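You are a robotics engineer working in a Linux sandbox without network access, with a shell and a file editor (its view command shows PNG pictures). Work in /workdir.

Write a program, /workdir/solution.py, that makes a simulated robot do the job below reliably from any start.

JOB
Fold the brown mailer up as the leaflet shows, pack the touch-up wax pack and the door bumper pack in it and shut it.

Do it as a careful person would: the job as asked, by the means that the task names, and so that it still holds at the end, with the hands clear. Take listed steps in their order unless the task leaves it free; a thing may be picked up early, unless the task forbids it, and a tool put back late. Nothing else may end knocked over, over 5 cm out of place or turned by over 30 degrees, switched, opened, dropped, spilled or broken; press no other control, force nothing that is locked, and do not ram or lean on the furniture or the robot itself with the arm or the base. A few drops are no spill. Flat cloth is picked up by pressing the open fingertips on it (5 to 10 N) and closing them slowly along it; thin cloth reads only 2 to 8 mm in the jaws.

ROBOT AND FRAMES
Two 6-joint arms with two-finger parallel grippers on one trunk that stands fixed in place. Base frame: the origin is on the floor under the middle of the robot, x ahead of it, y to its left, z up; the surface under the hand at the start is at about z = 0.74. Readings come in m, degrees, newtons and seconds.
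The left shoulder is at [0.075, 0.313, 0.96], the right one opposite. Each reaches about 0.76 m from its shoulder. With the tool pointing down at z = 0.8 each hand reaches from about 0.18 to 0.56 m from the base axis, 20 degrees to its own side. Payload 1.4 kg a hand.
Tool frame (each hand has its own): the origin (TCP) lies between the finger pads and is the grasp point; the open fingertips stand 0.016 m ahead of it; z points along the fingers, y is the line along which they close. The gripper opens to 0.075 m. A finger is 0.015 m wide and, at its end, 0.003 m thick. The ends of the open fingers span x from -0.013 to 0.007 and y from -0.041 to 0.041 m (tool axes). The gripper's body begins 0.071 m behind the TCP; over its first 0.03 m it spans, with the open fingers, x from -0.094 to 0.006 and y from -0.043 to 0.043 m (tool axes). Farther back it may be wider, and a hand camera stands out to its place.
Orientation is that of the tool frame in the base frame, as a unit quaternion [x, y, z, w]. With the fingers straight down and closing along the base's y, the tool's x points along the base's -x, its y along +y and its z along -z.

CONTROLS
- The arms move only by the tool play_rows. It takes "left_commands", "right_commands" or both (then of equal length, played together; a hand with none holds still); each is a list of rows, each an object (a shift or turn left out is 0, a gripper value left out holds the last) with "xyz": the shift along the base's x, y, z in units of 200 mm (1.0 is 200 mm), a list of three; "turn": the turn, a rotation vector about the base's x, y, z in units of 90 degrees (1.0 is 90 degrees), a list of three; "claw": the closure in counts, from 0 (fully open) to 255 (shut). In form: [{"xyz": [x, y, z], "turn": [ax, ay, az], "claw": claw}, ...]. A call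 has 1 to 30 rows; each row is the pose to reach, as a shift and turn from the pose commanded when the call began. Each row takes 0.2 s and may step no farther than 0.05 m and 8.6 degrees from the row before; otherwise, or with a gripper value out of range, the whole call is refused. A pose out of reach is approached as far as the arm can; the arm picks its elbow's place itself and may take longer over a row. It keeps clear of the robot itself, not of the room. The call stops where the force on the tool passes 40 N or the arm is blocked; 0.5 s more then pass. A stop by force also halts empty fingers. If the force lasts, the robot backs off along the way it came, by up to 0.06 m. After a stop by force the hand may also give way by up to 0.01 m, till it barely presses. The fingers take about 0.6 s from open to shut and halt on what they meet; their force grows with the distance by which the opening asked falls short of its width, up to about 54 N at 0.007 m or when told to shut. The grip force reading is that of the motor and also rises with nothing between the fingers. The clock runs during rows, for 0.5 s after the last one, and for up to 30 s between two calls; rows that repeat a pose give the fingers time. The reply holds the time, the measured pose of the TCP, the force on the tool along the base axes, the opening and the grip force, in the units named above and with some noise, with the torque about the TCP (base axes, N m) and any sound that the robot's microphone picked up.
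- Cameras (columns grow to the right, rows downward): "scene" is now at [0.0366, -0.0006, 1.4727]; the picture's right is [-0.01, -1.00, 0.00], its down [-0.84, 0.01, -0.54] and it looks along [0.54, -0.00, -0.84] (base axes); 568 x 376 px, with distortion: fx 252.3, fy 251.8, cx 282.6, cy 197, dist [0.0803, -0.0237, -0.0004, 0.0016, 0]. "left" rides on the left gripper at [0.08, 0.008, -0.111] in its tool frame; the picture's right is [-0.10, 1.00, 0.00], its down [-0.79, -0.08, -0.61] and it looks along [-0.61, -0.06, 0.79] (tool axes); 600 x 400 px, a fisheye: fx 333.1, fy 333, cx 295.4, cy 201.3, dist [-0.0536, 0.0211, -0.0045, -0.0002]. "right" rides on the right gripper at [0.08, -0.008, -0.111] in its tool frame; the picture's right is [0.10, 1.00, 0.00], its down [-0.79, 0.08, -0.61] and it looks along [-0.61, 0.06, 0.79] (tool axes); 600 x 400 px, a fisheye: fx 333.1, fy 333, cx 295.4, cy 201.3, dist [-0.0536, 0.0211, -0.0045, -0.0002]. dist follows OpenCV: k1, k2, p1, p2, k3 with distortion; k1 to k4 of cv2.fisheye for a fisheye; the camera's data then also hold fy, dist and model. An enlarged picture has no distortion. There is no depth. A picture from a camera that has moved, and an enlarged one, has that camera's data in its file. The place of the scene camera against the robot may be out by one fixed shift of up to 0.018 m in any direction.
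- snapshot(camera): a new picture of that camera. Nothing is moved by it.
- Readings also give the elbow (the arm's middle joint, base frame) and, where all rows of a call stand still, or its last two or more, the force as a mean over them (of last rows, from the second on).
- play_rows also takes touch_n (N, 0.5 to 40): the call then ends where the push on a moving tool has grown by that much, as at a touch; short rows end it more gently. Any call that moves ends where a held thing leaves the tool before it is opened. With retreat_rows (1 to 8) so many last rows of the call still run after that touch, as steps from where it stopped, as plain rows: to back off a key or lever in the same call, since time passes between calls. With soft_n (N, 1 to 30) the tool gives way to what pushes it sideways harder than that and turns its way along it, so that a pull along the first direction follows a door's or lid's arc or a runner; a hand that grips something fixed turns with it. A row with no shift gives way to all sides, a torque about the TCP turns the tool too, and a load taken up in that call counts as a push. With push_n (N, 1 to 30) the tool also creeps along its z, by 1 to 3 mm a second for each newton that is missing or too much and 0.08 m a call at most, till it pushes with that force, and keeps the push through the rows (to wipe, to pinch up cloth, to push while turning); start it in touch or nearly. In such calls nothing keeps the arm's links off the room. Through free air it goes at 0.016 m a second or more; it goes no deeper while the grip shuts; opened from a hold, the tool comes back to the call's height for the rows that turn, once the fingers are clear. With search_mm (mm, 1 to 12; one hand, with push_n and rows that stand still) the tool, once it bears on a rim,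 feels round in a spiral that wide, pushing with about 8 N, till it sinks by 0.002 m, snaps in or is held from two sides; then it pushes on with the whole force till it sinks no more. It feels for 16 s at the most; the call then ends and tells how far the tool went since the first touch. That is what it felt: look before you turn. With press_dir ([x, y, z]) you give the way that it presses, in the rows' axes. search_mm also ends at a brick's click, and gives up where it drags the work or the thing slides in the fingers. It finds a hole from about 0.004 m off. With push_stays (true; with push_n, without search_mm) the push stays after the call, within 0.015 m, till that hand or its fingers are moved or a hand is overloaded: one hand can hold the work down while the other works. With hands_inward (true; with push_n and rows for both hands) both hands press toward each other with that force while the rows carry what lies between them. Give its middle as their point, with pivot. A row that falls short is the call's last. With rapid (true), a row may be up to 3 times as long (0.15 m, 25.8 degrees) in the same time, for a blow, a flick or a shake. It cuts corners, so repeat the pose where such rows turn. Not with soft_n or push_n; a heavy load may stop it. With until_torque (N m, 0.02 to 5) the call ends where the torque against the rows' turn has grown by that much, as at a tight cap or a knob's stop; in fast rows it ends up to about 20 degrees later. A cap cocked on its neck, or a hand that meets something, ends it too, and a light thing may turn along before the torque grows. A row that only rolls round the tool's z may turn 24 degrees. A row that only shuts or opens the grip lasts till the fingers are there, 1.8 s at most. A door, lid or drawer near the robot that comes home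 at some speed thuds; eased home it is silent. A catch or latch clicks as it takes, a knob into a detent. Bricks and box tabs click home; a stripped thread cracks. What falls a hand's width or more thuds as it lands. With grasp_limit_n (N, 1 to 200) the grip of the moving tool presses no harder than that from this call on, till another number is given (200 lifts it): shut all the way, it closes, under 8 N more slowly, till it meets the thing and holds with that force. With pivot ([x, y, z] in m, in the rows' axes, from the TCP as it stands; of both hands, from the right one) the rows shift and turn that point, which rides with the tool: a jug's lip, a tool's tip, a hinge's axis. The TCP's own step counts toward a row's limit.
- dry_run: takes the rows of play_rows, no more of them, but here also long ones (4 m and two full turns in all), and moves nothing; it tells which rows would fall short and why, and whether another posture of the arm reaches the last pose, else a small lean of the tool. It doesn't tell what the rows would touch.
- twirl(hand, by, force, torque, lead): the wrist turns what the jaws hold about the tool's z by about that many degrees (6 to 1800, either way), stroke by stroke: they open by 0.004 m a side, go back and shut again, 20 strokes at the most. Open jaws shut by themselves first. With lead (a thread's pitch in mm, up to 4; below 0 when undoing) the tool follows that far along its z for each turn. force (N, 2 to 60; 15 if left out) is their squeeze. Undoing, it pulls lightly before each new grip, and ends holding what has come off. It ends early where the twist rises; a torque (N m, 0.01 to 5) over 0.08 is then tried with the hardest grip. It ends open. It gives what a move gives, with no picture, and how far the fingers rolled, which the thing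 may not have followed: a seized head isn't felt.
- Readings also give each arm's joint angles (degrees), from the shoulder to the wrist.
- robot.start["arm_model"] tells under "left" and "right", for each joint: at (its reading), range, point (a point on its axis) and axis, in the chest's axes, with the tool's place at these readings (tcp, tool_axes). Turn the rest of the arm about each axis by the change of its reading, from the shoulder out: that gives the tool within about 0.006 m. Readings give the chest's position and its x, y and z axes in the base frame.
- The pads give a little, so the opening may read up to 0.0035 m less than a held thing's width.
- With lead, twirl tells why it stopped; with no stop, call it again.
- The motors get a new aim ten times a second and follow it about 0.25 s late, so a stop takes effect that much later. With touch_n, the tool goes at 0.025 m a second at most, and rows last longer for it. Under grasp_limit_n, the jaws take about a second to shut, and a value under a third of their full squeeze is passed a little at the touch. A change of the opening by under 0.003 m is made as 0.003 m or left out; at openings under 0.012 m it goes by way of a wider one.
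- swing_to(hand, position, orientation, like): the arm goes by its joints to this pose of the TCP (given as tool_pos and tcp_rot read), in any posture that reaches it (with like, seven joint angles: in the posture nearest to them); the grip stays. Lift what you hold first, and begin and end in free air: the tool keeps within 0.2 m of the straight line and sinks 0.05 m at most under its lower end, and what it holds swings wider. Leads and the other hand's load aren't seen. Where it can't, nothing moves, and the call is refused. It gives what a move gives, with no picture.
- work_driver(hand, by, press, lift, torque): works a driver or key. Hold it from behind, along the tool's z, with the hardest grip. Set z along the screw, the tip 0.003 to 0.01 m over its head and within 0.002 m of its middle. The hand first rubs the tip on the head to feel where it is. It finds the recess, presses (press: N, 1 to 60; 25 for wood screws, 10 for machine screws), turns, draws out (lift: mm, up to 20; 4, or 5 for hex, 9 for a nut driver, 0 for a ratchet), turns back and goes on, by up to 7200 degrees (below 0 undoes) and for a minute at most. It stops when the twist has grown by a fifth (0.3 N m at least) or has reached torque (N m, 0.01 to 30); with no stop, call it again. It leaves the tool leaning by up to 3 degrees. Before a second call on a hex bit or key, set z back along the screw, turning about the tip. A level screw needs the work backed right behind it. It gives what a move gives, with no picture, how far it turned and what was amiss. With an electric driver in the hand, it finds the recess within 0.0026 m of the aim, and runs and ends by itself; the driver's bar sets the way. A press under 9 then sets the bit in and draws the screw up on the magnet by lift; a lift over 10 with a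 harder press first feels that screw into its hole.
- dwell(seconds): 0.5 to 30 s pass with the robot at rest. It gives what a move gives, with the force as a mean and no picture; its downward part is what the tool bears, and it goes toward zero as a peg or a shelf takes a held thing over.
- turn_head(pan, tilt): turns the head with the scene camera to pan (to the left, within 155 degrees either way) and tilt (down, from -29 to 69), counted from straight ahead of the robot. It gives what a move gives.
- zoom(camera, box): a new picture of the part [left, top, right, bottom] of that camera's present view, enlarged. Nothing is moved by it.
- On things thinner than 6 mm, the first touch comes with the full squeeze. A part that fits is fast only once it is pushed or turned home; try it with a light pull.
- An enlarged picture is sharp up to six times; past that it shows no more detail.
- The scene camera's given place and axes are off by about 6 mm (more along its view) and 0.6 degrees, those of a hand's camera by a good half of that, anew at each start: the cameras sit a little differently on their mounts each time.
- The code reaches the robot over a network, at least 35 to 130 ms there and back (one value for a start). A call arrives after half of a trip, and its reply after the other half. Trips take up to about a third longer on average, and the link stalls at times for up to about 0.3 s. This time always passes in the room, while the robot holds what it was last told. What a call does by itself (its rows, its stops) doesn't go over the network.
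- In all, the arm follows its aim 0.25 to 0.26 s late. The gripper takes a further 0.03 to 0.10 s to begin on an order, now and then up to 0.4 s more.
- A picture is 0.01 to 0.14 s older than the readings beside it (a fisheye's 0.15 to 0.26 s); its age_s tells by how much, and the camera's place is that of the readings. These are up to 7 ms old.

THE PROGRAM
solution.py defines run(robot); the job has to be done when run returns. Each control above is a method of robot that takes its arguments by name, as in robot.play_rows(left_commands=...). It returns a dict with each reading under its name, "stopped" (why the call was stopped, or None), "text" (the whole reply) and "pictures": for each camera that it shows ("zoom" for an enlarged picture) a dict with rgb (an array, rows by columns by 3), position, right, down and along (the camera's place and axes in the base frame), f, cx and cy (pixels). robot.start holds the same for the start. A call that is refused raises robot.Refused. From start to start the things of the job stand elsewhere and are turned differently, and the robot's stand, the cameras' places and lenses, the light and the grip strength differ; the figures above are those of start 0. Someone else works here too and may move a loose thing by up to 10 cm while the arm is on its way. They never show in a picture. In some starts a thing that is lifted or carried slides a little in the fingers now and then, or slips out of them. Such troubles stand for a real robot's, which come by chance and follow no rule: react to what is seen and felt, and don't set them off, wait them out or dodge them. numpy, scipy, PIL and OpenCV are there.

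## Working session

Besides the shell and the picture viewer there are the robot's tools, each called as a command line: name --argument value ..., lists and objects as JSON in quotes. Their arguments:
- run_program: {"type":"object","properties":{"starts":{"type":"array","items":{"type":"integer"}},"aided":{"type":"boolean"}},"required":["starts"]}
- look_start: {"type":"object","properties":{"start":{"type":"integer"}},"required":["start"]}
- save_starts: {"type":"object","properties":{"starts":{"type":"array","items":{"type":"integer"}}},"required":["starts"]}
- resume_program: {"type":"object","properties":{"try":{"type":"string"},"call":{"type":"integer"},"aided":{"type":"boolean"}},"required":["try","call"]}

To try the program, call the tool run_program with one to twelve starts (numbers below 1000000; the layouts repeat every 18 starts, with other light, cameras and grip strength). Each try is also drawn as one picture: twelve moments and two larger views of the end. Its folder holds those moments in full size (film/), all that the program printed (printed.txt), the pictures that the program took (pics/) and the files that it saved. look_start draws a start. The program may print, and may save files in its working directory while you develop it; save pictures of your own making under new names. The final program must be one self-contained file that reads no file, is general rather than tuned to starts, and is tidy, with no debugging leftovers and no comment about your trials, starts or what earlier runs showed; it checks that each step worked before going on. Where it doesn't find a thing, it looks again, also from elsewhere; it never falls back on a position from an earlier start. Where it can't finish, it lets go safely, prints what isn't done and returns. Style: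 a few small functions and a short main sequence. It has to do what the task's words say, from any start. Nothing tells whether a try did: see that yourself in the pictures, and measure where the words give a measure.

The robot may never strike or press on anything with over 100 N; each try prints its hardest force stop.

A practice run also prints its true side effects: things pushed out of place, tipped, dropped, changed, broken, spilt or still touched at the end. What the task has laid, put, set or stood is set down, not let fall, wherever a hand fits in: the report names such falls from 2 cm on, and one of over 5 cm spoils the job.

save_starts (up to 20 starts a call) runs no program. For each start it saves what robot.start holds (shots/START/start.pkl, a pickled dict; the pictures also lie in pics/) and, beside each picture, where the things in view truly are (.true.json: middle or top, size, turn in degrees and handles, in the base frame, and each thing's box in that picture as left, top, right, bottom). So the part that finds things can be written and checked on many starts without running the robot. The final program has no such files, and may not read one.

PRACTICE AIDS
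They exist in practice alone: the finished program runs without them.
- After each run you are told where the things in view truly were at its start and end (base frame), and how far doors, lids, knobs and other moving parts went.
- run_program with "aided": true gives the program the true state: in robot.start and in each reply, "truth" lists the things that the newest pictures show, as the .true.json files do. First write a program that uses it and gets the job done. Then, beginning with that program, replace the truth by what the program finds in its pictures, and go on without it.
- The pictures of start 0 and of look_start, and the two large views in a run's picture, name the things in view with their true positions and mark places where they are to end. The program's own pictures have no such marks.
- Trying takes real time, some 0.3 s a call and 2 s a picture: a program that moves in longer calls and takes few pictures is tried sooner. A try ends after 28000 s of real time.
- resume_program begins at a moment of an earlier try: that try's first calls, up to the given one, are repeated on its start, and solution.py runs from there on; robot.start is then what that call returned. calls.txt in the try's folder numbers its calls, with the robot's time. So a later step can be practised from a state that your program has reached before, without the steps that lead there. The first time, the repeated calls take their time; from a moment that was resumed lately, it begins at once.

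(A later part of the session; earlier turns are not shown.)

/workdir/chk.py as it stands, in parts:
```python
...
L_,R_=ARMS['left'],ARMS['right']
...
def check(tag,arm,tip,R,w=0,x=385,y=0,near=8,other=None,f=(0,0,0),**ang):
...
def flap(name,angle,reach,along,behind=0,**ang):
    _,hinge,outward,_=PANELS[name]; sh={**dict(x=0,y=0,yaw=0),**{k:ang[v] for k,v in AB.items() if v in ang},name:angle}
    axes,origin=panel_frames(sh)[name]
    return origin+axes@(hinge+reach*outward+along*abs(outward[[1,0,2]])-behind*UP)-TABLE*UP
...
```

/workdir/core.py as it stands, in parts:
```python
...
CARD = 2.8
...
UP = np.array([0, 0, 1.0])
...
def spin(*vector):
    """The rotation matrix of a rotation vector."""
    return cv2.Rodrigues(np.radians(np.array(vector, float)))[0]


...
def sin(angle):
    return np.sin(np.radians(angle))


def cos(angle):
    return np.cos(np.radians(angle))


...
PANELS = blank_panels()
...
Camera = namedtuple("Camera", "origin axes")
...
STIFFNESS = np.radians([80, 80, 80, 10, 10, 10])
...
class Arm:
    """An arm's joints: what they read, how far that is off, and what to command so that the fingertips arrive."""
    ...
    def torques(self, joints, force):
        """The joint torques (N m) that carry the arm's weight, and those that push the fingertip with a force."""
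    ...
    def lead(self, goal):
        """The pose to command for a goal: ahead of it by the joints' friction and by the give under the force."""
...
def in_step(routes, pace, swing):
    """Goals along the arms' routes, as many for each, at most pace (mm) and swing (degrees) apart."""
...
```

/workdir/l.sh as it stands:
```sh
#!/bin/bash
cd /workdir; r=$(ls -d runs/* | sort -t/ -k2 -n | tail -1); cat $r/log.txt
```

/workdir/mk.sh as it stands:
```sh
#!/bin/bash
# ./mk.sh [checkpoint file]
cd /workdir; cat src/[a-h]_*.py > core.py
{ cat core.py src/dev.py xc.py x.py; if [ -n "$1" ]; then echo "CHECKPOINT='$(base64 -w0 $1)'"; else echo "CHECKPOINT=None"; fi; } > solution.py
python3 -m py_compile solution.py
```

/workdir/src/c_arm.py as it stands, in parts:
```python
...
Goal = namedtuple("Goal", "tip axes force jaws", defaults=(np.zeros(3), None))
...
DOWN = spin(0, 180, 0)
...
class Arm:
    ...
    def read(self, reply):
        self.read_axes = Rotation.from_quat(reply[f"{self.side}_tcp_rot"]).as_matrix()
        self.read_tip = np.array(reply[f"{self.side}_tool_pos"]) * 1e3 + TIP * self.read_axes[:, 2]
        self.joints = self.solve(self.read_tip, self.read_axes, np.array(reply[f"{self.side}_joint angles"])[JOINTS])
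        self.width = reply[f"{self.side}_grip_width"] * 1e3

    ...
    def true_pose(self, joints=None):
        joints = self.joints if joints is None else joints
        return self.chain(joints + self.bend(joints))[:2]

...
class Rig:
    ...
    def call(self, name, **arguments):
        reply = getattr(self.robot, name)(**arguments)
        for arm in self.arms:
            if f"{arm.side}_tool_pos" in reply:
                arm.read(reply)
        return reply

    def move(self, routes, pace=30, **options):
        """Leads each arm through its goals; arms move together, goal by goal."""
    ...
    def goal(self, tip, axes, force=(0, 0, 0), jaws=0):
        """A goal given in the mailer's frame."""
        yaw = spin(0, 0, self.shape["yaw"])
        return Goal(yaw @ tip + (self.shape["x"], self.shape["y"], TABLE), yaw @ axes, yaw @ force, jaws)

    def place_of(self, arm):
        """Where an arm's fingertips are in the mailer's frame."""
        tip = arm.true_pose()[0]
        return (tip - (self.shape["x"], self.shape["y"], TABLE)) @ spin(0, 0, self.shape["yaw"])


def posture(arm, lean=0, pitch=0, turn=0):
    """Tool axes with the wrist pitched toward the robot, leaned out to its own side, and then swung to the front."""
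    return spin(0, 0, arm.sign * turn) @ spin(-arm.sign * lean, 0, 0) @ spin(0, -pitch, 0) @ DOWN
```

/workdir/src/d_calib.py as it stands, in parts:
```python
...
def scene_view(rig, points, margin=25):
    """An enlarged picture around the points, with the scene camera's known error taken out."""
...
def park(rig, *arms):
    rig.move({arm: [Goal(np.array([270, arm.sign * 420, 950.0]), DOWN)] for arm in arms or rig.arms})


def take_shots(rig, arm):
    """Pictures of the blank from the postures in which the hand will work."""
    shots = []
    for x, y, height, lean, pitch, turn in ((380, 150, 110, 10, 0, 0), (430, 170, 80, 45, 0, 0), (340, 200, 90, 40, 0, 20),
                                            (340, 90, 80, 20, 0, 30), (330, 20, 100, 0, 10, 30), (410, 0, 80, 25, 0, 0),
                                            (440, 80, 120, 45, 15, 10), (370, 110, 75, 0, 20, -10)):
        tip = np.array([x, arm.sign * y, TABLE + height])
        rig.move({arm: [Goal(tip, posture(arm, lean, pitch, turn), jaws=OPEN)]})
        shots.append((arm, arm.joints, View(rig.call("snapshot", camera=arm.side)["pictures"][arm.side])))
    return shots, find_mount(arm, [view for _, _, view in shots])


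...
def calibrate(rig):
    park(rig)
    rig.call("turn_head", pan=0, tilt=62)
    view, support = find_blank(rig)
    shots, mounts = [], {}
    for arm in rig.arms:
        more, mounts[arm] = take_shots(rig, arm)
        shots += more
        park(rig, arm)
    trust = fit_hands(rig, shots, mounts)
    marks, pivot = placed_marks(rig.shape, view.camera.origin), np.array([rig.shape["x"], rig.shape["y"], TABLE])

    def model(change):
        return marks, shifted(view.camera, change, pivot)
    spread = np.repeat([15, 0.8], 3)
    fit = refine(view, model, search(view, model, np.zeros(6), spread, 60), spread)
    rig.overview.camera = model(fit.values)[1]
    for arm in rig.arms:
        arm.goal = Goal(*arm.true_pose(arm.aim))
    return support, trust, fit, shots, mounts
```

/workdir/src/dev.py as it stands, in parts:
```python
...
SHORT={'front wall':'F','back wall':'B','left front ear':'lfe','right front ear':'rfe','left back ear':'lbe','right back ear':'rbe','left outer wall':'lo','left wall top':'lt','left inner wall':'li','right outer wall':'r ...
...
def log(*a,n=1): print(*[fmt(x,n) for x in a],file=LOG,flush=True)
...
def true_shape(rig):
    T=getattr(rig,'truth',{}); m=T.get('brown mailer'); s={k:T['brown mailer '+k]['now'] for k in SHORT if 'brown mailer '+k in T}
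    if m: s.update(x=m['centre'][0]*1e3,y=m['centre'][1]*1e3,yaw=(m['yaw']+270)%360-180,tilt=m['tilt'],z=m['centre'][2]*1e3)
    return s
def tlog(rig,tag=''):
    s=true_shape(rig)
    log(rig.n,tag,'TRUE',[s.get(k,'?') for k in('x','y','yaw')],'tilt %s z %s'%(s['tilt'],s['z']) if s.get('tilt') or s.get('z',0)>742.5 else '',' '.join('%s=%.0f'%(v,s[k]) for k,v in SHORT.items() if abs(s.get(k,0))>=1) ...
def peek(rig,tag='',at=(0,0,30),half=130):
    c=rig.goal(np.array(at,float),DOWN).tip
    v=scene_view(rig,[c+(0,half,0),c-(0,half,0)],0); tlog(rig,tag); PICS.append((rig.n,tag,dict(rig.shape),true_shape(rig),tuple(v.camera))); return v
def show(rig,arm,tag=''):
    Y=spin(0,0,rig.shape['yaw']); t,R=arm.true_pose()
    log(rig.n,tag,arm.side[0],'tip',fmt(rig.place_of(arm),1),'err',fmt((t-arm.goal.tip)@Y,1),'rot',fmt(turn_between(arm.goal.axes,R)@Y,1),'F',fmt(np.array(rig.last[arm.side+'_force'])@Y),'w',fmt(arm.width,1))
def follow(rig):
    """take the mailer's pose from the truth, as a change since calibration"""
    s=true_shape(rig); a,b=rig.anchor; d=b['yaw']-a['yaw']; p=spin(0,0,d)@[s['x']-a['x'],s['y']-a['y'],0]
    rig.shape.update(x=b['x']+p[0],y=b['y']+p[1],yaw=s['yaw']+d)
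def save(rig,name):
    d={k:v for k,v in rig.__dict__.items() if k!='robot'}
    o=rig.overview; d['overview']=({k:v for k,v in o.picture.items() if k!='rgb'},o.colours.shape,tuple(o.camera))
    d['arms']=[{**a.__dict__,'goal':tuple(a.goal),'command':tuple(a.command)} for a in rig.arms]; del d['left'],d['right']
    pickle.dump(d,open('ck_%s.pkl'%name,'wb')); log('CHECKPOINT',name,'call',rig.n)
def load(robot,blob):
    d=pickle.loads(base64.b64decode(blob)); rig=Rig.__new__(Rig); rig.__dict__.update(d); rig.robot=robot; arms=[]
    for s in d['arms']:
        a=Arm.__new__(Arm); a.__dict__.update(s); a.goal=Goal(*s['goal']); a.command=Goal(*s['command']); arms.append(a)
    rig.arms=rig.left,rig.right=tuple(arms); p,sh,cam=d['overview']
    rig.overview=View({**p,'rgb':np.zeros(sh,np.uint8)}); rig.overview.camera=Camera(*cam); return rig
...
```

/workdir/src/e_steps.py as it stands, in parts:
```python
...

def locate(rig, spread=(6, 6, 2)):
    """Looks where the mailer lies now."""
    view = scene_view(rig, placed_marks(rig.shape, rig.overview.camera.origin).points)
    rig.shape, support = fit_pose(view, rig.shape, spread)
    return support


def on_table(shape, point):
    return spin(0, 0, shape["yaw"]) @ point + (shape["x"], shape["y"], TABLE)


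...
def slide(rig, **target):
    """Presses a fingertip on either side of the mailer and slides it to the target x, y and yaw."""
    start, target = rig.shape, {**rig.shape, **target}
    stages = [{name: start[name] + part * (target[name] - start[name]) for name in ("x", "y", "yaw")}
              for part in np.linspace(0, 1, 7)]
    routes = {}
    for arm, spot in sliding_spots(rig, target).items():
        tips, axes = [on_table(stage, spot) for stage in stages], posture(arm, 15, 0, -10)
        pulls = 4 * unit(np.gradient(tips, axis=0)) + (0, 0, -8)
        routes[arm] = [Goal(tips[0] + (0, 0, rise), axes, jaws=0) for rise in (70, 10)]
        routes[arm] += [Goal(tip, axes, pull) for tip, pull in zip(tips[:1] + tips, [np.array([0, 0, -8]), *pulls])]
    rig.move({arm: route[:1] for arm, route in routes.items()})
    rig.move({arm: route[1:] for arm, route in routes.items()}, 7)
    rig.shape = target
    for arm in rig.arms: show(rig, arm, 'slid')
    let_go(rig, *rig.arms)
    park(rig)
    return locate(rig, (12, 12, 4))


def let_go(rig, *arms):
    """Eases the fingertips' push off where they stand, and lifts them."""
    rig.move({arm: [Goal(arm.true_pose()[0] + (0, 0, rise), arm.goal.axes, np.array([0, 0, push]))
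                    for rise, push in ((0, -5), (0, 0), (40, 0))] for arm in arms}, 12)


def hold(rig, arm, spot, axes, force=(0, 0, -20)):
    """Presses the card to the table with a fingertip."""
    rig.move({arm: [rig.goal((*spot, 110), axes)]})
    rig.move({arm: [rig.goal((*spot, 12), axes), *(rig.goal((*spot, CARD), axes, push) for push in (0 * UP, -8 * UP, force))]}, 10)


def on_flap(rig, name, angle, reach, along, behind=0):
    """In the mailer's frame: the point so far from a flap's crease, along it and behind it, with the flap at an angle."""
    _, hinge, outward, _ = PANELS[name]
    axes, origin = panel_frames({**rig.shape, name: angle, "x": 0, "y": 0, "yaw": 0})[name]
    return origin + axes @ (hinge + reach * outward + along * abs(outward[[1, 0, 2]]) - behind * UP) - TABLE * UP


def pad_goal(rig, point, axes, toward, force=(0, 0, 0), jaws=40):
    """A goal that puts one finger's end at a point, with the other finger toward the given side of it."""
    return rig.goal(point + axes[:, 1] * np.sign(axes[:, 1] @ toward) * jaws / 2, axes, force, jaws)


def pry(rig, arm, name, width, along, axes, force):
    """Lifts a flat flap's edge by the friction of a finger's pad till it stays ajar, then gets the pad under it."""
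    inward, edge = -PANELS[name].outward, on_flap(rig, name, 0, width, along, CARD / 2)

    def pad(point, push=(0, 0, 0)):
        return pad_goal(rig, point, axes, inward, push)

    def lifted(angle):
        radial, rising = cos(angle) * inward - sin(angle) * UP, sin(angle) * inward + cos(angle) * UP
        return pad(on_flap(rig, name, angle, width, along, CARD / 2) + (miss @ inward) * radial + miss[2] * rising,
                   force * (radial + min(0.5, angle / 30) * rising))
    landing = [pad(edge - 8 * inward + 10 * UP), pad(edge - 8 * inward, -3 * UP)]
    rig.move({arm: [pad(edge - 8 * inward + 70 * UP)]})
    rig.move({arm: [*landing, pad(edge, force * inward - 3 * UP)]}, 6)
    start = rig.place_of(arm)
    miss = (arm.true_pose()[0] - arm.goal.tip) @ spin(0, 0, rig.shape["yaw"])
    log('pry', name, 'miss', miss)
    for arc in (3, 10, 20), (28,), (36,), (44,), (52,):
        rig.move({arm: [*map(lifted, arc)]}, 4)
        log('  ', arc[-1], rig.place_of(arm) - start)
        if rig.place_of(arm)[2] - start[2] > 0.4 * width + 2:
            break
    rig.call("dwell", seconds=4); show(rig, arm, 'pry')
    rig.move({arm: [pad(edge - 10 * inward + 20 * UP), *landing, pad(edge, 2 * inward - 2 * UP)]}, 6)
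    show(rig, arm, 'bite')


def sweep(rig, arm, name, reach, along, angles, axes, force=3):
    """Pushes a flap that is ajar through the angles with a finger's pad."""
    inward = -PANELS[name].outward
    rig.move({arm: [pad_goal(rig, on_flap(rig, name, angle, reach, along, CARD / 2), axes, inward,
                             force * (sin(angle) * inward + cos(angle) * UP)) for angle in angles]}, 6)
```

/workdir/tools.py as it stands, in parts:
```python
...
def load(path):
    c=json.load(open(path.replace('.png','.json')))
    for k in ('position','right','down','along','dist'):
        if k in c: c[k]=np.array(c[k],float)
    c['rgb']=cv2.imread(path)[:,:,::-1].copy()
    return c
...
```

```bash
cd /workdir; cp -r src old/src_ctx4; python3 - <<'E'
s=open('src/c_arm.py').read()
i=s.index('def posture(')
s=s[:i]+'''def posture(arm, lean=0, pitch=0, turn=0, roll=0):
    """Tool axes: the wrist pitched toward the robot, leaned out to its own side and then swung to the front.

    The gripper's bulky side faces away from the robot; a roll of 90 turns it toward the other arm.
    """
    return (spin(0, 0, arm.sign * turn) @ spin(-arm.sign * lean, 0, 0) @ spin(0, -pitch, 0) @ DOWN
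            @ spin(0, 0, arm.sign * roll))
'''
s=s.replace('''    def place_of(self, arm):''','''    def other(self, arm):
        return self.right if arm is self.left else self.left

    def place_of(self, arm):''')
open('src/c_arm.py','w').write(s)

s=open('src/d_calib.py').read()
s=s.replace("(440, 80, 120, 45, 15, 10), (370, 110, 75, 0, 20, -10)):","(440, 80, 120, 45, 15, 10), (370, 110, 75, 0, 20, -10),\n                                            (400, 130, 90, 0, 40, -90), (310, 50, 80, -15, 25, -90)):")
s=s.replace("""        arm.goal = Goal(*arm.true_pose(arm.aim))
""","""        arm.goal, arm.mount = Goal(*arm.true_pose(arm.aim)), mounts[arm]
""")
open('src/d_calib.py','w').write(s)

s=open('src/e_steps.py').read()
i=s.index('def pry(')
s=s[:i]+'''def pry(rig, arm, name, width, along, axes, force):
    """Lifts a flat flap's edge by the friction of a finger's pad till it stays ajar, then gets the pad under it."""
    inward, edge = -PANELS[name].outward, on_flap(rig, name, 0, width, along, CARD / 2)

    def pad(point, push=(0, 0, 0)):
        return pad_goal(rig, point, axes, inward, push)

    def missed():
        return (arm.true_pose()[0] - arm.goal.tip) @ spin(0, 0, rig.shape["yaw"])

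    def landing(push):
        return [pad(edge - 9 * inward + 10 * UP), pad(edge - 9 * inward, -2.5 * UP), pad(edge, push * inward - 2.5 * UP)]

    def lifted(angle):
        radial, rising = cos(angle) * inward - sin(angle) * UP, sin(angle) * inward + cos(angle) * UP
        return pad(edge + width * (inward - radial) + give * radial, force * (radial + min(0.5, angle / 30) * rising))
    rig.move({arm: [pad(edge - 12 * inward + 70 * UP)]})
    rig.move({arm: [pad(edge - 12 * inward + 12 * UP), pad(edge - 12 * inward - 4 * UP, -4 * UP)]}, 6)
    edge[2] += missed()[2] - 4
    log('pry', name, 'table', edge[2], missed())
    rig.move({arm: landing(force)}, 6)
    start, give = rig.place_of(arm), missed() @ inward
    log('  miss', missed())
    for arc in (3, 10, 20), (28,), (36,), (44,), (52,):
        rig.move({arm: [*map(lifted, arc)]}, 4)
        log('  ', arc[-1], rig.place_of(arm) - start)
        if rig.place_of(arm)[2] - start[2] > 0.4 * width + 2:
            break
    rig.call("dwell", seconds=4); show(rig, arm, 'pry')
    rig.move({arm: [pad(edge - 10 * inward + 20 * UP), *landing(2)]}, 6)
    show(rig, arm, 'bite')


def push_goal(rig, name, angle, reach, along, behind, axes, force, jaws=0):
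    """A goal that pushes a flap shut: with the closed fingers, or with the pad of the trailing one if they are open."""
    point, beyond = (on_flap(rig, name, angle, reach, along, depth) for depth in (behind, behind - 1))
    return pad_goal(rig, point, axes, -PANELS[name].outward, force * (beyond - point), jaws)


def overbend(rig, arm, route):
    """Follows a route that folds a flap well past square, waits for the crease to take a set, and eases back."""
    rig.move({arm: route}, 8); show(rig, arm, 'bent')
    rig.call("dwell", seconds=8); peek(rig, 'bent', (0, 0, 50), 220)
    rig.move({arm: [goal._replace(force=0 * UP) for goal in route[-2:-6:-1]]}, 10)


def draw_back(rig, arm, distance=80):
    """Draws the fingers back along their length."""
    rig.move({arm: [arm.goal._replace(tip=arm.goal.tip - distance * arm.goal.axes[:, 2], force=0 * UP)]}, 15)


def enter(rig, arm, goal, distance=80):
    """Brings the fingers to a goal along their length."""
    rig.move({arm: [goal._replace(tip=goal.tip - distance * goal.axes[:, 2], force=0 * UP)]})
    rig.move({arm: [goal]}, 12)


def hold_side_flap(rig, arm, u):
    hold(rig, arm, (u, arm.sign * 138), posture(arm, 39, -4), -18 * UP)
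'''
s=s.replace("    for arm in rig.arms: show(rig, arm, 'slid')\n","").replace("    return locate(rig, (12, 12, 4))\n","")
i=s.index('def locate('); j=s.index('def on_table(')
s=s[:i]+s[j:]
open('src/e_steps.py','w').write(s)

open('src/f_fold.py','w').write('''

# ---------------------------------------------------------------- folding the box

def lift_lid(rig):
    """Takes the flat lid by its right wing and lifts it till the back wall stays ajar."""
    left, right, wing = *rig.arms, "right lid wing"

    def grip(angle, jaws=0, force=0):
        rig.shape["back wall"] = angle
        axes = spin(0, -angle, 0) @ posture(right, 38, 15 - angle / 2)
        return rig.goal(on_flap(rig, wing, 52, 24, 172), axes, force * np.array([-sin(angle), 0, cos(angle)]), jaws)
    hold(rig, left, (175, 55), posture(left, 10, 15), (0, -2, -17))
    pry(rig, right, wing, 53.4, 190, posture(right, 10, 20), 7)
    arc = [push_goal(rig, wing, angle, reach, along, CARD / 2, posture(right, lean, 18), 2.5, 40)
           for angle, reach, along, lean in ((5, 45, 190, 10), (20, 45, 190, 10), (35, 42, 188, 14), (50, 36, 182, 24))]
    rig.move({right: [*arc, grip(0, 12), *[grip(0)] * 4]}, 6, grasp_limit_n=15); show(rig, right, 'pinch'); peek(rig, 'pinch', (90, -60, 50), 170)
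    let_go(rig, left)
    hold(rig, left, (0, 50), posture(left, 0, 15, -90), -15 * UP)
    rig.move({right: [grip(angle, 0, 2) for angle in range(10, 71, 10)]}, 8)
    rig.call("dwell", seconds=5); show(rig, right, 'lifted'); peek(rig, 'lifted', (90, -60, 50), 170)
    rig.move({right: [grip(55), grip(42), grip(42, 30)]}, 8, grasp_limit_n=200)
    draw_back(rig, right)
    let_go(rig, left)


def bend_back_wall(rig):
    """Gets behind the lid and pushes the back wall over."""
    left, right, ajar = *rig.arms, rig.shape["back wall"]
    angles = ajar, *np.linspace(ajar + 10, 70, 2), 90, 110, 125, 135, 143
    route = [push_goal(rig, "back wall", angle, 105, -60, np.interp(angle, (30, 70, 100), (28, 12, 4)),
                       posture(right, np.interp(angle, (50, 90, 143), (55, 50, 30))), 1.5) for angle in angles]
    hold_side_flap(rig, left, -15)
    beside = route[0]._replace(tip=route[0].tip + (0, -100, 0), force=0 * UP)
    enter(rig, right, beside)
    overbend(rig, right, route)
    rig.move({right: [route[2]._replace(force=0 * UP)]}, 10)
    draw_back(rig, right)
    let_go(rig, left)


def bend_front_wall(rig):
    left, right = rig.arms
    if rig.shape.get("front wall", 0) < 30:
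        hold(rig, left, (-28, 60), posture(left, 40, 7), (-2, 0, -19))
        pry(rig, right, "front wall", 62.4, -38, posture(right, -10, 25, -90), 6); peek(rig, 'pried', (-30, 0, 30), 200)
        let_go(rig, left)
    hold_side_flap(rig, left, 10)
    overbend(rig, right, [push_goal(rig, "front wall", angle, 52, -38, CARD / 2, posture(right, -10 - angle / 10, 25, -90), 2, 40)
                          for angle in (5, 20, 35, 55, 75, 95, 115, 132, 146)])
    draw_back(rig, right)
    let_go(rig, left)


def fold_ears(rig, arm):
    """Folds the ears on an arm's side in, while the other arm holds the side flap across from them."""
    hold_side_flap(rig, rig.other(arm), -8)
    for end, along, axes in ("back", 90, posture(arm, 54, 0, 27, 130)), ("front", -90, posture(arm, 45, roll=90)):
        ear = f"{arm.side} {end} ear"
        if rig.shape.get(ear, 0) < 76:
            route = [push_goal(rig, ear, angle, 39, along, 5, axes, np.clip(angle / 50, 0, 1.2))
                     for angle in np.r_[np.linspace(rig.shape.get(ear, 0) - 22, 68, 4), 90, 112, 132, 148]]
            enter(rig, arm, route[0], 60)
            overbend(rig, arm, route)
            draw_back(rig, arm)
    let_go(rig, rig.other(arm))
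''')
s=open('src/dev.py').read()
s=s.replace("{**a.__dict__,'goal':tuple(a.goal),","{**a.__dict__,'mount':tuple(a.mount),'goal':tuple(a.goal),").replace("a.command=Goal(*s['command']);","a.command=Goal(*s['command']); a.mount=Camera(*s.get('mount',(0,0)));")
open('src/dev.py','w').write(s)
E
cat > xc.py <<'E'
def start(rig):
    t=time.process_time(); support,trust,fit,shots,mounts=calibrate(rig)
    log('support',support,'trust',np.sort(trust)[:6],'scene',fit.values,fit.support.mean(),'cpu',time.process_time()-t,n=2)
    peek(rig,'cal',(60,0,0),300); log('shape',list(rig.shape.values())); rig.anchor=(true_shape(rig),dict(rig.shape))
    pickle.dump([(a.side,q,v.picture) for a,q,v in shots],open('shots.pkl','wb')); save(rig,'cal')
def go(rig,arm,tag,*goals,pace=6,at=None,half=110):
    rig.move({arm:list(goals)},pace); show(rig,arm,tag)
    if at is not None: peek(rig,tag,at,half)
def hpeek(rig,arm,tag='',box=(150,130,450,330)):
    rig.call('zoom',camera=arm.side,box=list(box)); tlog(rig,tag)
def tsurvey(rig,tag):
    """truth-based survey; keeps the picture and the truth for offline work"""
    park(rig); T={}
    for at in (70,0,130),(-30,110,30),(-30,-110,30):
        c=rig.goal(np.array(at,float),DOWN).tip; scene_view(rig,[c+(0,110,0),c-(0,110,0)],0); T.update(rig.truth)
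    v=scene_view(rig,[on_table(rig.shape,p) for p in ((-125,235,0),(-125,-235,0),(100,0,235))]); rig.truth={**T,**rig.truth}
    before=dict(rig.shape); s=true_shape(rig); follow(rig); rig.shape.update({k:s[k] for k in SHORT if k in s}); tlog(rig,tag)
    pickle.dump(dict(tag=tag,picture=v.picture,camera=tuple(v.camera),before=before,shape=dict(rig.shape),truth=rig.truth),open('sv_%03d_%s.pkl'%(rig.n,tag),'wb')); save(rig,tag)
def step(rig,tag,f,*a,**k):
    f(rig,*a,**k); tsurvey(rig,tag)
E
cat > x.py <<'E'
def experiment(rig):
    L,R=rig.arms; start(rig)
    step(rig,'s1',slide,x=374,y=0,yaw=0); step(rig,'s2',slide,x=372,y=0,yaw=0)
    step(rig,'lid',lift_lid); step(rig,'back',bend_back_wall); step(rig,'front',bend_front_wall)
    step(rig,'rears',fold_ears,R); step(rig,'lears',fold_ears,L)
E
./mk.sh
```

```text
(no output)
```

run_program --starts '[11]' --aided true

```text
start 11: the program ran to its end; ended at 175 s after 97 calls; force stops 0; side effects: care box left side is still touched; picture: runs/034_start11/film.png
truly, at the start (base frame, m): brown mailer middle [0.404, -0.057, 0.741], turned -54.0 degrees; touch-up wax pack middle [0.473, 0.249, 0.749], turned 162.0 degrees; brown mailer inside top [0.407, -0.055, 0.743], turned -54.0 degrees; door bumper pack middle [0.513, -0.408, 0.749], turned 157.0 degrees; black bar pull middle [0.531, 0.65, 0.825], turned -95.0 degrees; cabinet hinge carton middle [0.37, 0.73, 0.832], turned 180.0 degrees; brown mailer right front ear middle [0.402, -0.201, 0.741], turned to -0.0 degrees (shut 90.0, open 0.0); brown mailer left lid wing middle [0.482, 0.131, 0.741], turned to 0.0 degrees (shut 90.0, open 0.0); brown mailer left inner wall middle [0.289, 0.099, 0.741], turned to 0.0 degrees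 (shut 90.0, open 0.0)
truly, at the end (base frame, m): brown mailer middle [0.386, 0.008, 0.742], turned -86.0 degrees; touch-up wax pack middle [0.473, 0.249, 0.749], turned 162.0 degrees; brown mailer inside top [0.389, 0.008, 0.743], turned -86.0 degrees; door bumper pack middle [0.513, -0.408, 0.749], turned 157.0 degrees; brown mailer left wall top middle [0.374, 0.168, 0.741], turned to 0.3 degrees (shut 90.0, open 0.0); brown mailer left outer wall middle [0.376, 0.133, 0.741], turned to -0.0 degrees (shut 90.0, open 0.0); brown mailer left inner wall middle [0.371, 0.202, 0.742], turned to 0.0 degrees (shut 90.0, open 0.0); brown mailer left front ear middle [0.291, 0.116, 0.742], turned to 0.0 degrees (shut 90.0, open 0.0); brown mailer left back ear middle [0.461, 0.129, 0.754], turned to 0.0 degrees (shut 90.0, open 0.0); brown mailer right inner wall middle [0.4, -0.185, 0.742], turned to 0.0 degrees (shut 90.0, open 0.0); brown mailer right back ear middle [0.478, -0.1, 0.754], turned to 0.0 degrees (shut 90.0, open 0.0); brown mailer right wall top middle [0.397, -0.151, 0.742], turned to -0.0 degrees (shut 90.0, open 0.0); brown mailer right lid wing middle [0.551, -0.082, 0.803], turned to 29.6 degrees (shut 90.0, open 0.0); brown mailer right outer wall middle [0.395, -0.116, 0.742], turned to 0.0 degrees (shut 90.0, open 0.0); brown mailer front wall middle [0.298, 0.002, 0.742], turned to 0.0 degrees (shut 90.0, open 0.0); brown mailer back wall middle [0.47, 0.014, 0.755], turned to 25.3 degrees (shut 90.0, open 0.0)
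truly, parts that move: brown mailer right front ear turns from 90 (shut) to 0 (open) degrees: -0 at the start, -0 to -0 on the way, 0 at the end; brown mailer left lid wing turns from 90 (shut) to 0 (open) degrees: 0 at the start, 0 to 0.1 on the way, 0.1 at the end; brown mailer left inner wall turns from 90 (shut) to 0 (open) degrees: 0 at the start, 0 to 0 on the way, 0 at the end; brown mailer front wall turns from 90 (shut) to 0 (open) degrees: 0 at the start, 0 to 0 on the way, 0 at the end; brown mailer right inner wall turns from 90 (shut) to 0 (open) degrees: 0 at the start, 0 to 0.1 on the way, 0 at the end; brown mailer right wall top turns from 90 (shut) to 0 (open) degrees: 0 at the start, -0.1 to 0 on the way, -0 at the end; brown mailer right outer wall turns from 90 (shut) to 0 (open) degrees: -0 at the start, -0 to -0 on the way, 0 at the end; brown mailer left wall top turns from 90 (shut) to 0 (open) degrees: 0 at the start, -0.1 to 0.3 on the way, 0.3 at the end
```

```bash
cd /workdir; ./l.sh | cut -c1-200
```

```text
support 0.26 trust 0.55 0.69 0.78 0.80 0.82 0.85 scene -18.17 -24.10 8.87 -0.13 0.07 -2.16 0.38 cpu 6.53
48 cal TRUE 404 -57 36  
shape 389.6 -69.9 34.0
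CHECKPOINT cal call 48
58 s1 TRUE 388 -2 9  
CHECKPOINT s1 call 58
67 s2 TRUE 385 9 4  
CHECKPOINT s2 call 67
pry right lid wing table -2.2 -6.0 -3.3 1.8
  miss -4.1 4.8 2.1
   20 1.8 1.3 9.7
   28 2.6 2.9 15.0
   36 2.5 5.2 21.1
   44 2.5 6.6 23.9
77 pry r tip 188.3 -104.3 28.0 err -1.7 -6.7 -7.0 rot -1.4 0.5 0.1 F 0 -9 0 w 40.7
78 bite r tip 186.4 -115.2 2.6 err -3.6 0.8 1.4 rot -0.4 0.7 0.1 F -7 -4 5 w 40.3
79 pinch r tip 178.2 -102.1 24.6 err 6.2 -5.1 4.3 rot 0.6 -0.8 -0.9 F -1 -2 3 w 2.9
80 pinch TRUE 386 9 4  rw=51
85 lifted r tip 81.0 -102.1 116.6 err 2.7 -5.1 0.3 rot 0.2 0.4 -2.0 F 5 -2 -1 w 2.9
86 lifted TRUE 385 9 4  B=57 L=9 rw=54
94 lid TRUE 385 9 4  rw=30
CHECKPOINT lid call 94
97 play_rows None ['right hand out of reach, approached as far as the arm can: row 14 (row 14: joint 4 at its end (1 is at the shoulder); short by 0.021 m and 7.0 degrees)']
g,'front',bend_front_wall)
                              ~~~~^^^^^^^^^^^^^^^^^^^^^^^^^^^
  File "solution.py", line 909, in step
    f(rig,*a,**k); tsurvey(rig,tag)
    ~^^^^^^^^^^^^
  File "solution.py", line 803, in bend_back_wall
    enter(rig, right, beside)
    ~~~~~^^^^^^^^^^^^^^^^^^^^
  File "solution.py", line 763, in enter
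    rig.move({arm: [goal._replace(tip=goal.tip - distance * goal.axes[:, 2], force=0 * UP)]})
    ~~~~~~~~^^^^^^^^^^^^^^^^^^^^^^^^^^^^^^^^^^^^^^^^^^^^^^^^^^^^^^^^^^^^^^^^^^^^^^^^^^^^^^^^^
  File "solution.py", line 452, in move
    raise Trouble(f"a move was cut short ({reply['stopped'] or 'out of reach'})")
<run_path>.Trouble: a move was cut short (out of reach)
```

```bash
cd /workdir; cat > fake.py <<'E'
"""runs the steps on a kinematic stand-in and reports joint, stand and lead margins"""
import core, pickle, traceback, sys
from core import *
for n in 'show','log','peek','hpeek': setattr(core,n,lambda *a,**k:None)
ck=pickle.load(open('runs/034_start11/ck_cal.pkl','rb'))
class Fake(Rig):
    def __init__(s,**shape):
        s.arms=[]
        for st in ck['arms']:
            A=Arm.__new__(Arm); A.__dict__.update(st); A.goal=Goal(*st['goal']); A.command=Goal(*st['command']); A.offsets=np.zeros(6); s.arms.append(A)
        s.arms=s.left,s.right=tuple(s.arms); s.shape=shape; s.seen={}
    def call(s,name,**k): return dict(stopped=None,text='')
    def move(s,routes,pace=30,**o):
        paths=in_step({a:[a.goal,*r] for a,r in routes.items()},pace,min(5.5,pace/2))
        where='/'.join('%s:%d'%(f.name,f.lineno) for f in traceback.extract_stack()[:-1] if 'core' in f.filename)
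        for a,p in paths.items():
            for g in p:
                c=a.lead(g); q=a.aim+a.torques(a.aim,g.force)[1]/STIFFNESS; a.joints=a.aim; a.width=g.jaws or 0
                m=np.minimum(q-a.limits[:,0],a.limits[:,1]-q); m[2]=a.aim[2]-35; cam=c.tip+c.axes@(95,0,-131)
                bad={'j%d'%(m.argmin()+1):m.min()-6,'miss':1-np.linalg.norm(a.true_pose()[0]-g.tip),'lead':125-np.linalg.norm(c.tip-g.tip)}
                if 770<cam[2]<880: bad['stand']=cam[0]-175
                for k,v in bad.items():
                    if v<0: key=(where,a.side[0],k); s.seen[key]=min(s.seen.get(key,0),v)
        return dict(stopped=None,text='')
def test(f,*args,xs=(375,),yaws=(0,),**shape):
    for x in xs:
      for yaw in yaws:
        r=Fake(**{**dict(x=x,y=0,yaw=yaw),**{k.replace('_',' '):v for k,v in shape.items()}}); park(r)
        f(r,*[getattr(r,a) if a in('left','right') else a for a in args]); park(r)
        print(f.__name__,args,x,yaw,'; '.join('%s %s %s %.0f'%(*k,v) for k,v in r.seen.items()) or 'ok')
E
python3 - <<'E'
s=open('src/f_fold.py').read()
s=s.replace("""    beside = route[0]._replace(tip=route[0].tip + (0, -100, 0), force=0 * UP)
    enter(rig, right, beside)
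""","""    beside = [rig.goal(on_flap(rig, "back wall", ajar, 105, -v, 28) + rise * UP, posture(right, 52, 8)) for v, rise in ((185, 70), (165, 0))]
    rig.move({right: beside})
""").replace("posture(right, np.interp(angle, (50, 90, 143), (55, 50, 30)))","posture(right, np.interp(angle, (50, 90, 143), (55, 50, 30)))")
open('src/f_fold.py','w').write(s)
E
./mk.sh; cat > d4.py <<'E'
from fake import *
X=dict(xs=(280,330,380),yaws=(-5,5))
test(lift_lid,**X); test(bend_back_wall,back_wall=25,**X)
X=dict(xs=(370,400),yaws=(-5,5),back_wall=81)
test(bend_front_wall,**X); test(fold_ears,'right',front_wall=82,**X)
E
python3 d4.py; python3 - <<'E'
import pickle
d=pickle.load(open('/workdir/runs/034_start11/sv_094_lid.pkl','rb'))
print(list(d['truth'])); print(d['truth']['brown mailer right lid wing']); print(d['truth']['brown mailer'])
E
```

```text
lift_lid () 280 -5 ok
lift_lid () 280 5 ok
lift_lid () 330 -5 ok
lift_lid () 330 5 ok
lift_lid () 380 -5 lift_lid:781/hold:694 l j3 -14; lift_lid:781/hold:694 l miss -103; lift_lid:781/hold:695 l j3 -14; lift_lid:781/hold:695 l miss -83; lift_lid:786/let_go:688 l j3 -11; lift_lid:787/hold:694 l j3 -2
lift_lid () 380 5 ok
bend_back_wall () 280 -5 ok
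bend_back_wall () 280 5 bend_back_wall:801/hold_side_flap:768/hold:695 l stand -23; bend_back_wall:807/let_go:688 l stand -21
bend_back_wall () 330 -5 ok
bend_back_wall () 330 5 ok
bend_back_wall () 380 -5 ok
bend_back_wall () 380 5 bend_back_wall:803 r j3 -7; bend_back_wall:804/overbend:751 r j3 -14; bend_back_wall:804/overbend:751 r miss -81
bend_front_wall () 370 -5 ok
bend_front_wall () 370 5 ok
bend_front_wall () 400 -5 ok
bend_front_wall () 400 5 ok
fold_ears ('right',) 370 -5 ok
fold_ears ('right',) 370 5 ok
fold_ears ('right',) 400 -5 ok
fold_ears ('right',) 400 5 ok
['brown mailer', 'touch-up wax pack', 'brown mailer inside', 'door bumper pack', 'brown mailer right inner wall', 'brown mailer left inner wall', 'cabinet hinge carton', 'brown mailer right wall top', 'brown mailer left wall top', 'brown mailer right front ear', 'brown mailer right outer wall', 'brown mailer left front ear', 'brown mailer left outer wall', 'brown mailer right back ear', 'brown mailer left back ear', 'brown mailer right lid wing']
{'name': 'brown mailer right lid wing', 'centre': [0.551, -0.082, 0.803], 'handles': [[0.558, -0.101, 0.818]], 'moves': 'turns', 'axis': [-0.9, -0.07, -0.43], 'pivot': [0.553, -0.061, 0.791], 'now': 29.6, 'shut_open': [90.0, 0.0]}
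{'name': 'brown mailer', 'centre': [0.385, 0.009, 0.742], 'size': [0.186, 0.113, 0.003], 'yaw': -86.0, 'tilt': 0, 'foot_top_z': [0.74, 0.743]}
```

```bash
cd /workdir
python3 - <<'E'
s=open('src/dev.py').read()
s=s.replace("""    return s
def tlog""","""    def slope(*names):
        for n in names:
            t=T.get('brown mailer '+n)
            if t and m:
                a=np.array(t['axis'])*(1 if n.startswith('left') else -1)*(-1 if 'front' in n else 1); u=spin(0,0,s['yaw'])@(-1 if 'front' in n else 1,0,0)
                return float(np.degrees(np.arctan2(a[2],a@u)))
    for k,names in ('back wall',('left back ear','right back ear')),('front wall',('left front ear','right front ear')):
        if k not in s and slope(*names) is not None: s[k]=slope(*names)
    w=slope('left lid wing','right lid wing')
    if 'lid' not in s and w is not None and 'back wall' in s: s['lid']=(w-s['back wall']+90)%360-90
    return s
def tlog""")
open('src/dev.py','w').write(s)
E
cat > x.py <<'E'
def experiment(rig):
    L,R=rig.arms; rig.shape['back wall']=25
    step(rig,'back',bend_back_wall); step(rig,'front',bend_front_wall)
    step(rig,'rears',fold_ears,R); step(rig,'lears',fold_ears,L)
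E
./mk.sh runs/034_start11/ck_lid.pkl; python3 - <<'E'
import pickle,solution as S
class R: pass
r=R(); r.truth=pickle.load(open('/workdir/runs/034_start11/sv_094_lid.pkl','rb'))['truth']; print(S.true_shape(r))
E
```

```text
{'left front ear': 0.0, 'right front ear': 0.0, 'left back ear': 0.0, 'right back ear': 0.0, 'left outer wall': 0.0, 'left wall top': -0.0, 'left inner wall': 0.0, 'right outer wall': 0.0, 'right wall top': -0.0, 'right inner wall': 0.0, 'right lid wing': 29.6, 'x': 385.0, 'y': 9.0, 'yaw': 4.0, 'tilt': 0, 'z': 742.0, 'back wall': 25.470967620737728, 'front wall': -0.0, 'lid': 0.0}
```

resume_program --try "034_start11" --call 94 --aided true

```text
start 11: the program ran to its end; ended at 219 s after 20 calls; force stops 0; side effects: care box is still touched; picture: runs/035_start11/film.png
truly, at the start (base frame, m): brown mailer middle [0.404, -0.057, 0.741], turned -54.0 degrees; touch-up wax pack middle [0.473, 0.249, 0.749], turned 162.0 degrees; brown mailer inside top [0.407, -0.055, 0.743], turned -54.0 degrees; door bumper pack middle [0.513, -0.408, 0.749], turned 157.0 degrees; black bar pull middle [0.531, 0.65, 0.825], turned -95.0 degrees; cabinet hinge carton middle [0.37, 0.73, 0.832], turned 180.0 degrees; brown mailer right front ear middle [0.402, -0.201, 0.741], turned to -0.0 degrees (shut 90.0, open 0.0); brown mailer left lid wing middle [0.482, 0.131, 0.741], turned to 0.0 degrees (shut 90.0, open 0.0); brown mailer left inner wall middle [0.289, 0.099, 0.741], turned to 0.0 degrees (shut 90.0, open 0.0)
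truly, at the end (base frame, m): brown mailer middle [0.344, 0.006, 0.741], turned -100.0 degrees; touch-up wax pack middle [0.473, 0.249, 0.749], turned 162.0 degrees; brown mailer inside top [0.348, 0.005, 0.743], turned -100.0 degrees; door bumper pack middle [0.513, -0.408, 0.749], turned 157.0 degrees; brown mailer left outer wall middle [0.365, 0.129, 0.742], turned to 0.0 degrees (shut 90.0, open 0.0); brown mailer left front ear middle [0.278, 0.134, 0.742], turned to 1.4 degrees (shut 90.0, open 0.0); brown mailer front wall middle [0.257, 0.021, 0.742], turned to 0.0 degrees (shut 90.0, open 0.0); brown mailer left wall top middle [0.371, 0.164, 0.742], turned to 1.3 degrees (shut 90.0, open 0.0); brown mailer right front ear middle [0.239, -0.092, 0.742], turned to 0.0 degrees (shut 90.0, open 0.0); brown mailer left back ear middle [0.443, 0.105, 0.76], turned to 0.2 degrees (shut 90.0, open 0.0); brown mailer left inner wall middle [0.377, 0.197, 0.742], turned to 0.0 degrees (shut 90.0, open 0.0); brown mailer back wall middle [0.425, -0.008, 0.76], turned to 36.7 degrees (shut 90.0, open 0.0); brown mailer right outer wall middle [0.322, -0.117, 0.742], turned to 0.0 degrees (shut 90.0, open 0.0); brown mailer right wall top middle [0.316, -0.151, 0.742], turned to -0.0 degrees (shut 90.0, open 0.0); brown mailer left lid wing middle [0.511, 0.084, 0.813], turned to 0.1 degrees (shut 90.0, open 0.0); brown mailer lid middle [0.492, -0.02, 0.812], turned to 0.5 degrees (shut 90.0, open 0.0)
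truly, parts that move: brown mailer right front ear turns from 90 (shut) to 0 (open) degrees: -0 at the start, -0 to -0 on the way, 0 at the end; brown mailer left lid wing turns from 90 (shut) to 0 (open) degrees: 0 at the start, 0 to 0.1 on the way, 0.1 at the end; brown mailer left inner wall turns from 90 (shut) to 0 (open) degrees: 0 at the start, 0 to 0 on the way, 0 at the end; brown mailer front wall turns from 90 (shut) to 0 (open) degrees: 0 at the start, 0 to 0 on the way, 0 at the end; brown mailer right inner wall turns from 90 (shut) to 0 (open) degrees: 0 at the start, 0 to 0.1 on the way, 0 at the end; brown mailer right wall top turns from 90 (shut) to 0 (open) degrees: 0 at the start, -0.1 to 0 on the way, -0 at the end; brown mailer right outer wall turns from 90 (shut) to 0 (open) degrees: -0 at the start, -0 to -0 on the way, 0 at the end; brown mailer left wall top turns from 90 (shut) to 0 (open) degrees: 0 at the start, -0.1 to 4.6 on the way, 1.3 at the end
```

```bash
cd /workdir; ./l.sh | cut -c1-200
```

```text
99 bent r tip 18.0 -91.5 75.3 err 42.8 -31.5 7.6 rot -4.0 -8.0 -3.5 F 5 -15 9 w 0.0
101 bent TRUE 344 7 -10  B=76 lfe=1 lbe=-1 lt=1 L=-6 rw=80
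110 back TRUE 344 7 -10  B=37 lfe=1 lt=1 rw=46
CHECKPOINT back call 110
114 play_rows None ["right hand out of reach, approached as far as the arm can: row 1 (row 1: the arm would meet the robot's body; short by 0.011 m and 1.0 degrees)"]
vey(rig,tag)
    ~^^^^^^^^^^^^
  File "solution.py", line 814, in bend_front_wall
    pry(rig, right, "front wall", 62.4, -38, posture(right, -10, 25, -90), 6); peek(rig, 'pried', (-30, 0, 30), 200)
    ~~~^^^^^^^^^^^^^^^^^^^^^^^^^^^^^^^^^^^^^^^^^^^^^^^^^^^^^^^^^^^^^^^^^^^^^^
  File "solution.py", line 727, in pry
    rig.move({arm: [pad(edge - 12 * inward + 12 * UP), pad(edge - 12 * inward - 4 * UP, -4 * UP)]}, 6)
    ~~~~~~~~^^^^^^^^^^^^^^^^^^^^^^^^^^^^^^^^^^^^^^^^^^^^^^^^^^^^^^^^^^^^^^^^^^^^^^^^^^^^^^^^^^^^^^^^^^
  File "solution.py", line 452, in move
    raise Trouble(f"a move was cut short ({reply['stopped'] or 'out of reach'})")
<run_path>.Trouble: a move was cut short (out of reach)
```

```bash
cd /workdir; ls runs | tail -3; python3 tools.py 035 3 480 0:3; ls runs/035_start11/film
```

```text
033_start11
034_start11
035_start11
runs/035_start11 3
00_0s.png
01_13s.png
02_31s.png
03_44s.png
04_65s.png
05_79s.png
06_101s.png
07_115s.png
08_142s.png
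09_164s.png
10_197s.png
11_219s.png
```

View /workdir/tmp/a.png

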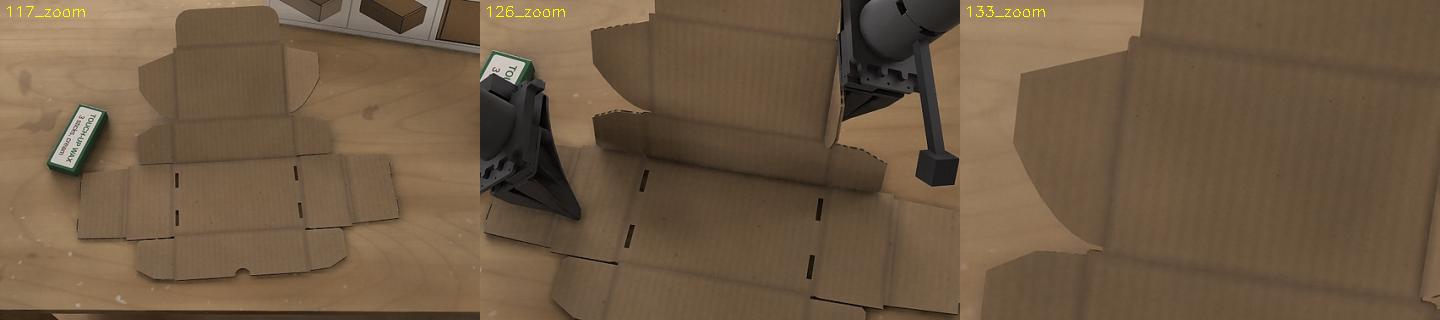

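```bash
cd /workdir; cat > d4.py <<'E'
from fake import *
d=pickle.load(open('runs/034_start11/ck_lid.pkl','rb')); print({k:round(v,1) for k,v in d['shape'].items() if abs(v)>.5})
r=Fake(**{**d['shape'],'back wall':25})
for a,st in zip(r.arms,d['arms']): a.offsets=st['offsets']; print(np.round(a.offsets,1))
park(r)
mv=r.move
def move(routes,pace=30,**o):
    for a,route in routes.items():
        for g in route:
            mv({a:[g]},pace)
            if a is r.right: print(np.round(r.place_of(a)),np.round(a.aim),'miss %.0f'%np.linalg.norm(a.true_pose()[0]-g.tip))
r.move=move; bend_back_wall(r); print(r.seen)
E
python3 d4.py | cut -c1-200; sed -n 95,104p runs/035_start11/calls.txt | cut -c1-160
```

```text
{'x': np.float64(372.8), 'y': np.float64(-3.3), 'yaw': np.float64(2.0), 'back wall': 42, 'right lid wing': 29.6}
[ 2.9 -2.   0.6 -1.3  1.7  1.9]
[-2.2 -1.8  1.2  3.8  0.5  2.7]
[ 163. -185.   90.] [-1. 63. 53. 52. 37. -1.] miss 1
[ 164. -165.   20.] [ 1. 69. 59. 38. 37.  3.] miss 0
[164. -60.  20.] [12. 80. 39. 44. 35. 11.] miss 0
[158. -60.  40.] [13. 75. 45. 44. 35. 12.] miss 0
[104. -60.  96.] [14. 53. 72. 36. 38. 13.] miss 0
[ 63. -60. 107.] [16. 43. 87. 31. 41. 15.] miss 0
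[ 24. -60. 102.] [19. 36. 98. 29. 49. 17.] miss 0
[ -0. -60.  90.] [ 22.  32. 104.  26.  55.  19.] miss 0
[-15. -60.  79.] [ 24.  31. 107.  25.  58.  20.] miss 0
[-25. -60.  68.] [ 26.  30. 109.  23.  62.  22.] miss 0
[-15. -60.  78.] [ 24.  31. 107.  25.  58.  20.] miss 0
[ -0. -60.  90.] [ 22.  32. 104.  26.  55.  19.] miss 0
[ 24. -60. 101.] [19. 36. 98. 29. 49. 17.] miss 0
[ 63. -60. 106.] [16. 43. 87. 31. 41. 15.] miss 0
[104. -60.  96.] [14. 53. 72. 36. 38. 13.] miss 0
[ 104. -123.  145.] [ 6. 51. 65. 56. 37.  1.] miss 0
{('bend_back_wall:804/overbend:751', 'r', 'j3'): np.float64(-2.118136826071982)}
95 167.6 s play_rows
96 171.2 s play_rows
97 175.1 s play_rows
98 181.7 s play_rows
99 185.9 s play_rows
100 194.5 s dwell
101 194.6 s zoom
102 197.4 s play_rows
103 199.0 s play_rows
104 200.8 s play_rows
```

```bash
cd /workdir
cat > d3.py <<'E'
from chk import *
H=(L_,(-32,62,3),posture(L_,38,0,0,90),0)
for x in 295,350:
 for a in 60,88,100: check('hold %d'%a,*H,B=a,x=x,f=(0,0,-13),near=15)
 for a in 40,70,100:
    check('%d'%a,R_,flap('right lid wing',52,24,172,0,B=a),spin(0,-a,0)@posture(R_,38,15-a*.55),B=a,rw=52,x=x,other=H)
for a,b,lean,v in (42,42,55,-160),(42,42,55,-52),(47,30,55,-52),(70,15,55,-52),(90,7,52,-52),(110,4,45,-52):
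    check('%d'%a,R_,flap('back wall',a,100,v,b),posture(R_,lean,4),B=a,rw=28,x=350,near=15)
E
python3 d3.py
```

```text
hold 60    [-32  62   3] | floor:fin4 tip0 | low 37 j5 59 
hold 88    [-32  62   3] | floor:fin4 tip0, T:m512 | low 37 j5 59 
hold 100   [-32  62   3] | floor:fin4 tip0, L:m58, T:m50, lw:m513 | low 37 j5 59 
40         [133 -97  90] | rw:fin0 tip0, OTHER rail-rail 175 | low 108 j5 60 
70         [ 78 -97 116] | rw:fin0 tip0, OTHER tip-rail 152 | low 114 j4 71 
100        [ 18 -97 112] | rw:fin0 tip0, OTHER tip-fin 128, STAND cam x195 z848 | low 92 j4 56 
hold 60    [-32  62   3] | floor:fin4 tip0 | low 37 j5 56 
hold 88    [-32  62   3] | floor:fin4 tip0, L:m511, T:m510 | low 37 j5 56 
hold 100   [-32  62   3] | floor:fin4 tip0, L:m56, T:m50, lw:m510 | low 37 j5 56 
40         [133 -97  90] | rw:fin0 tip0, OTHER rail-rail 175 | low 108 j5 58 
70         [ 78 -97 116] | rw:fin0 tip0, OTHER tip-rail 152 | low 114 j5 68 
100        [ 18 -97 112] | rw:fin0 tip0, OTHER tip-fin 128 | low 92 j4 54 
42         [ 159 -160   37] |  | low 51 j3 31 
42         [159 -52  37] | L:fin3, rw:cam8 fin0 rail0 wrist10 | low 51 j3 36 
47         [147 -52  54] | L:fin0, rw:cam12 fin0 rail0 wrist11 | low 68 j5 36 
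70         [105 -52  90] | L:fin0 tip5, rw:fin0 rail1 | low 105 j5 37 
90         [ 64 -52 101] | L:fin0 tip0, rw:fin0 rail11 | low 121 j5 40 
110        [ 26 -52  97] | L:fin0 tip0, rw:fin0 | low 127 j5 48 
```

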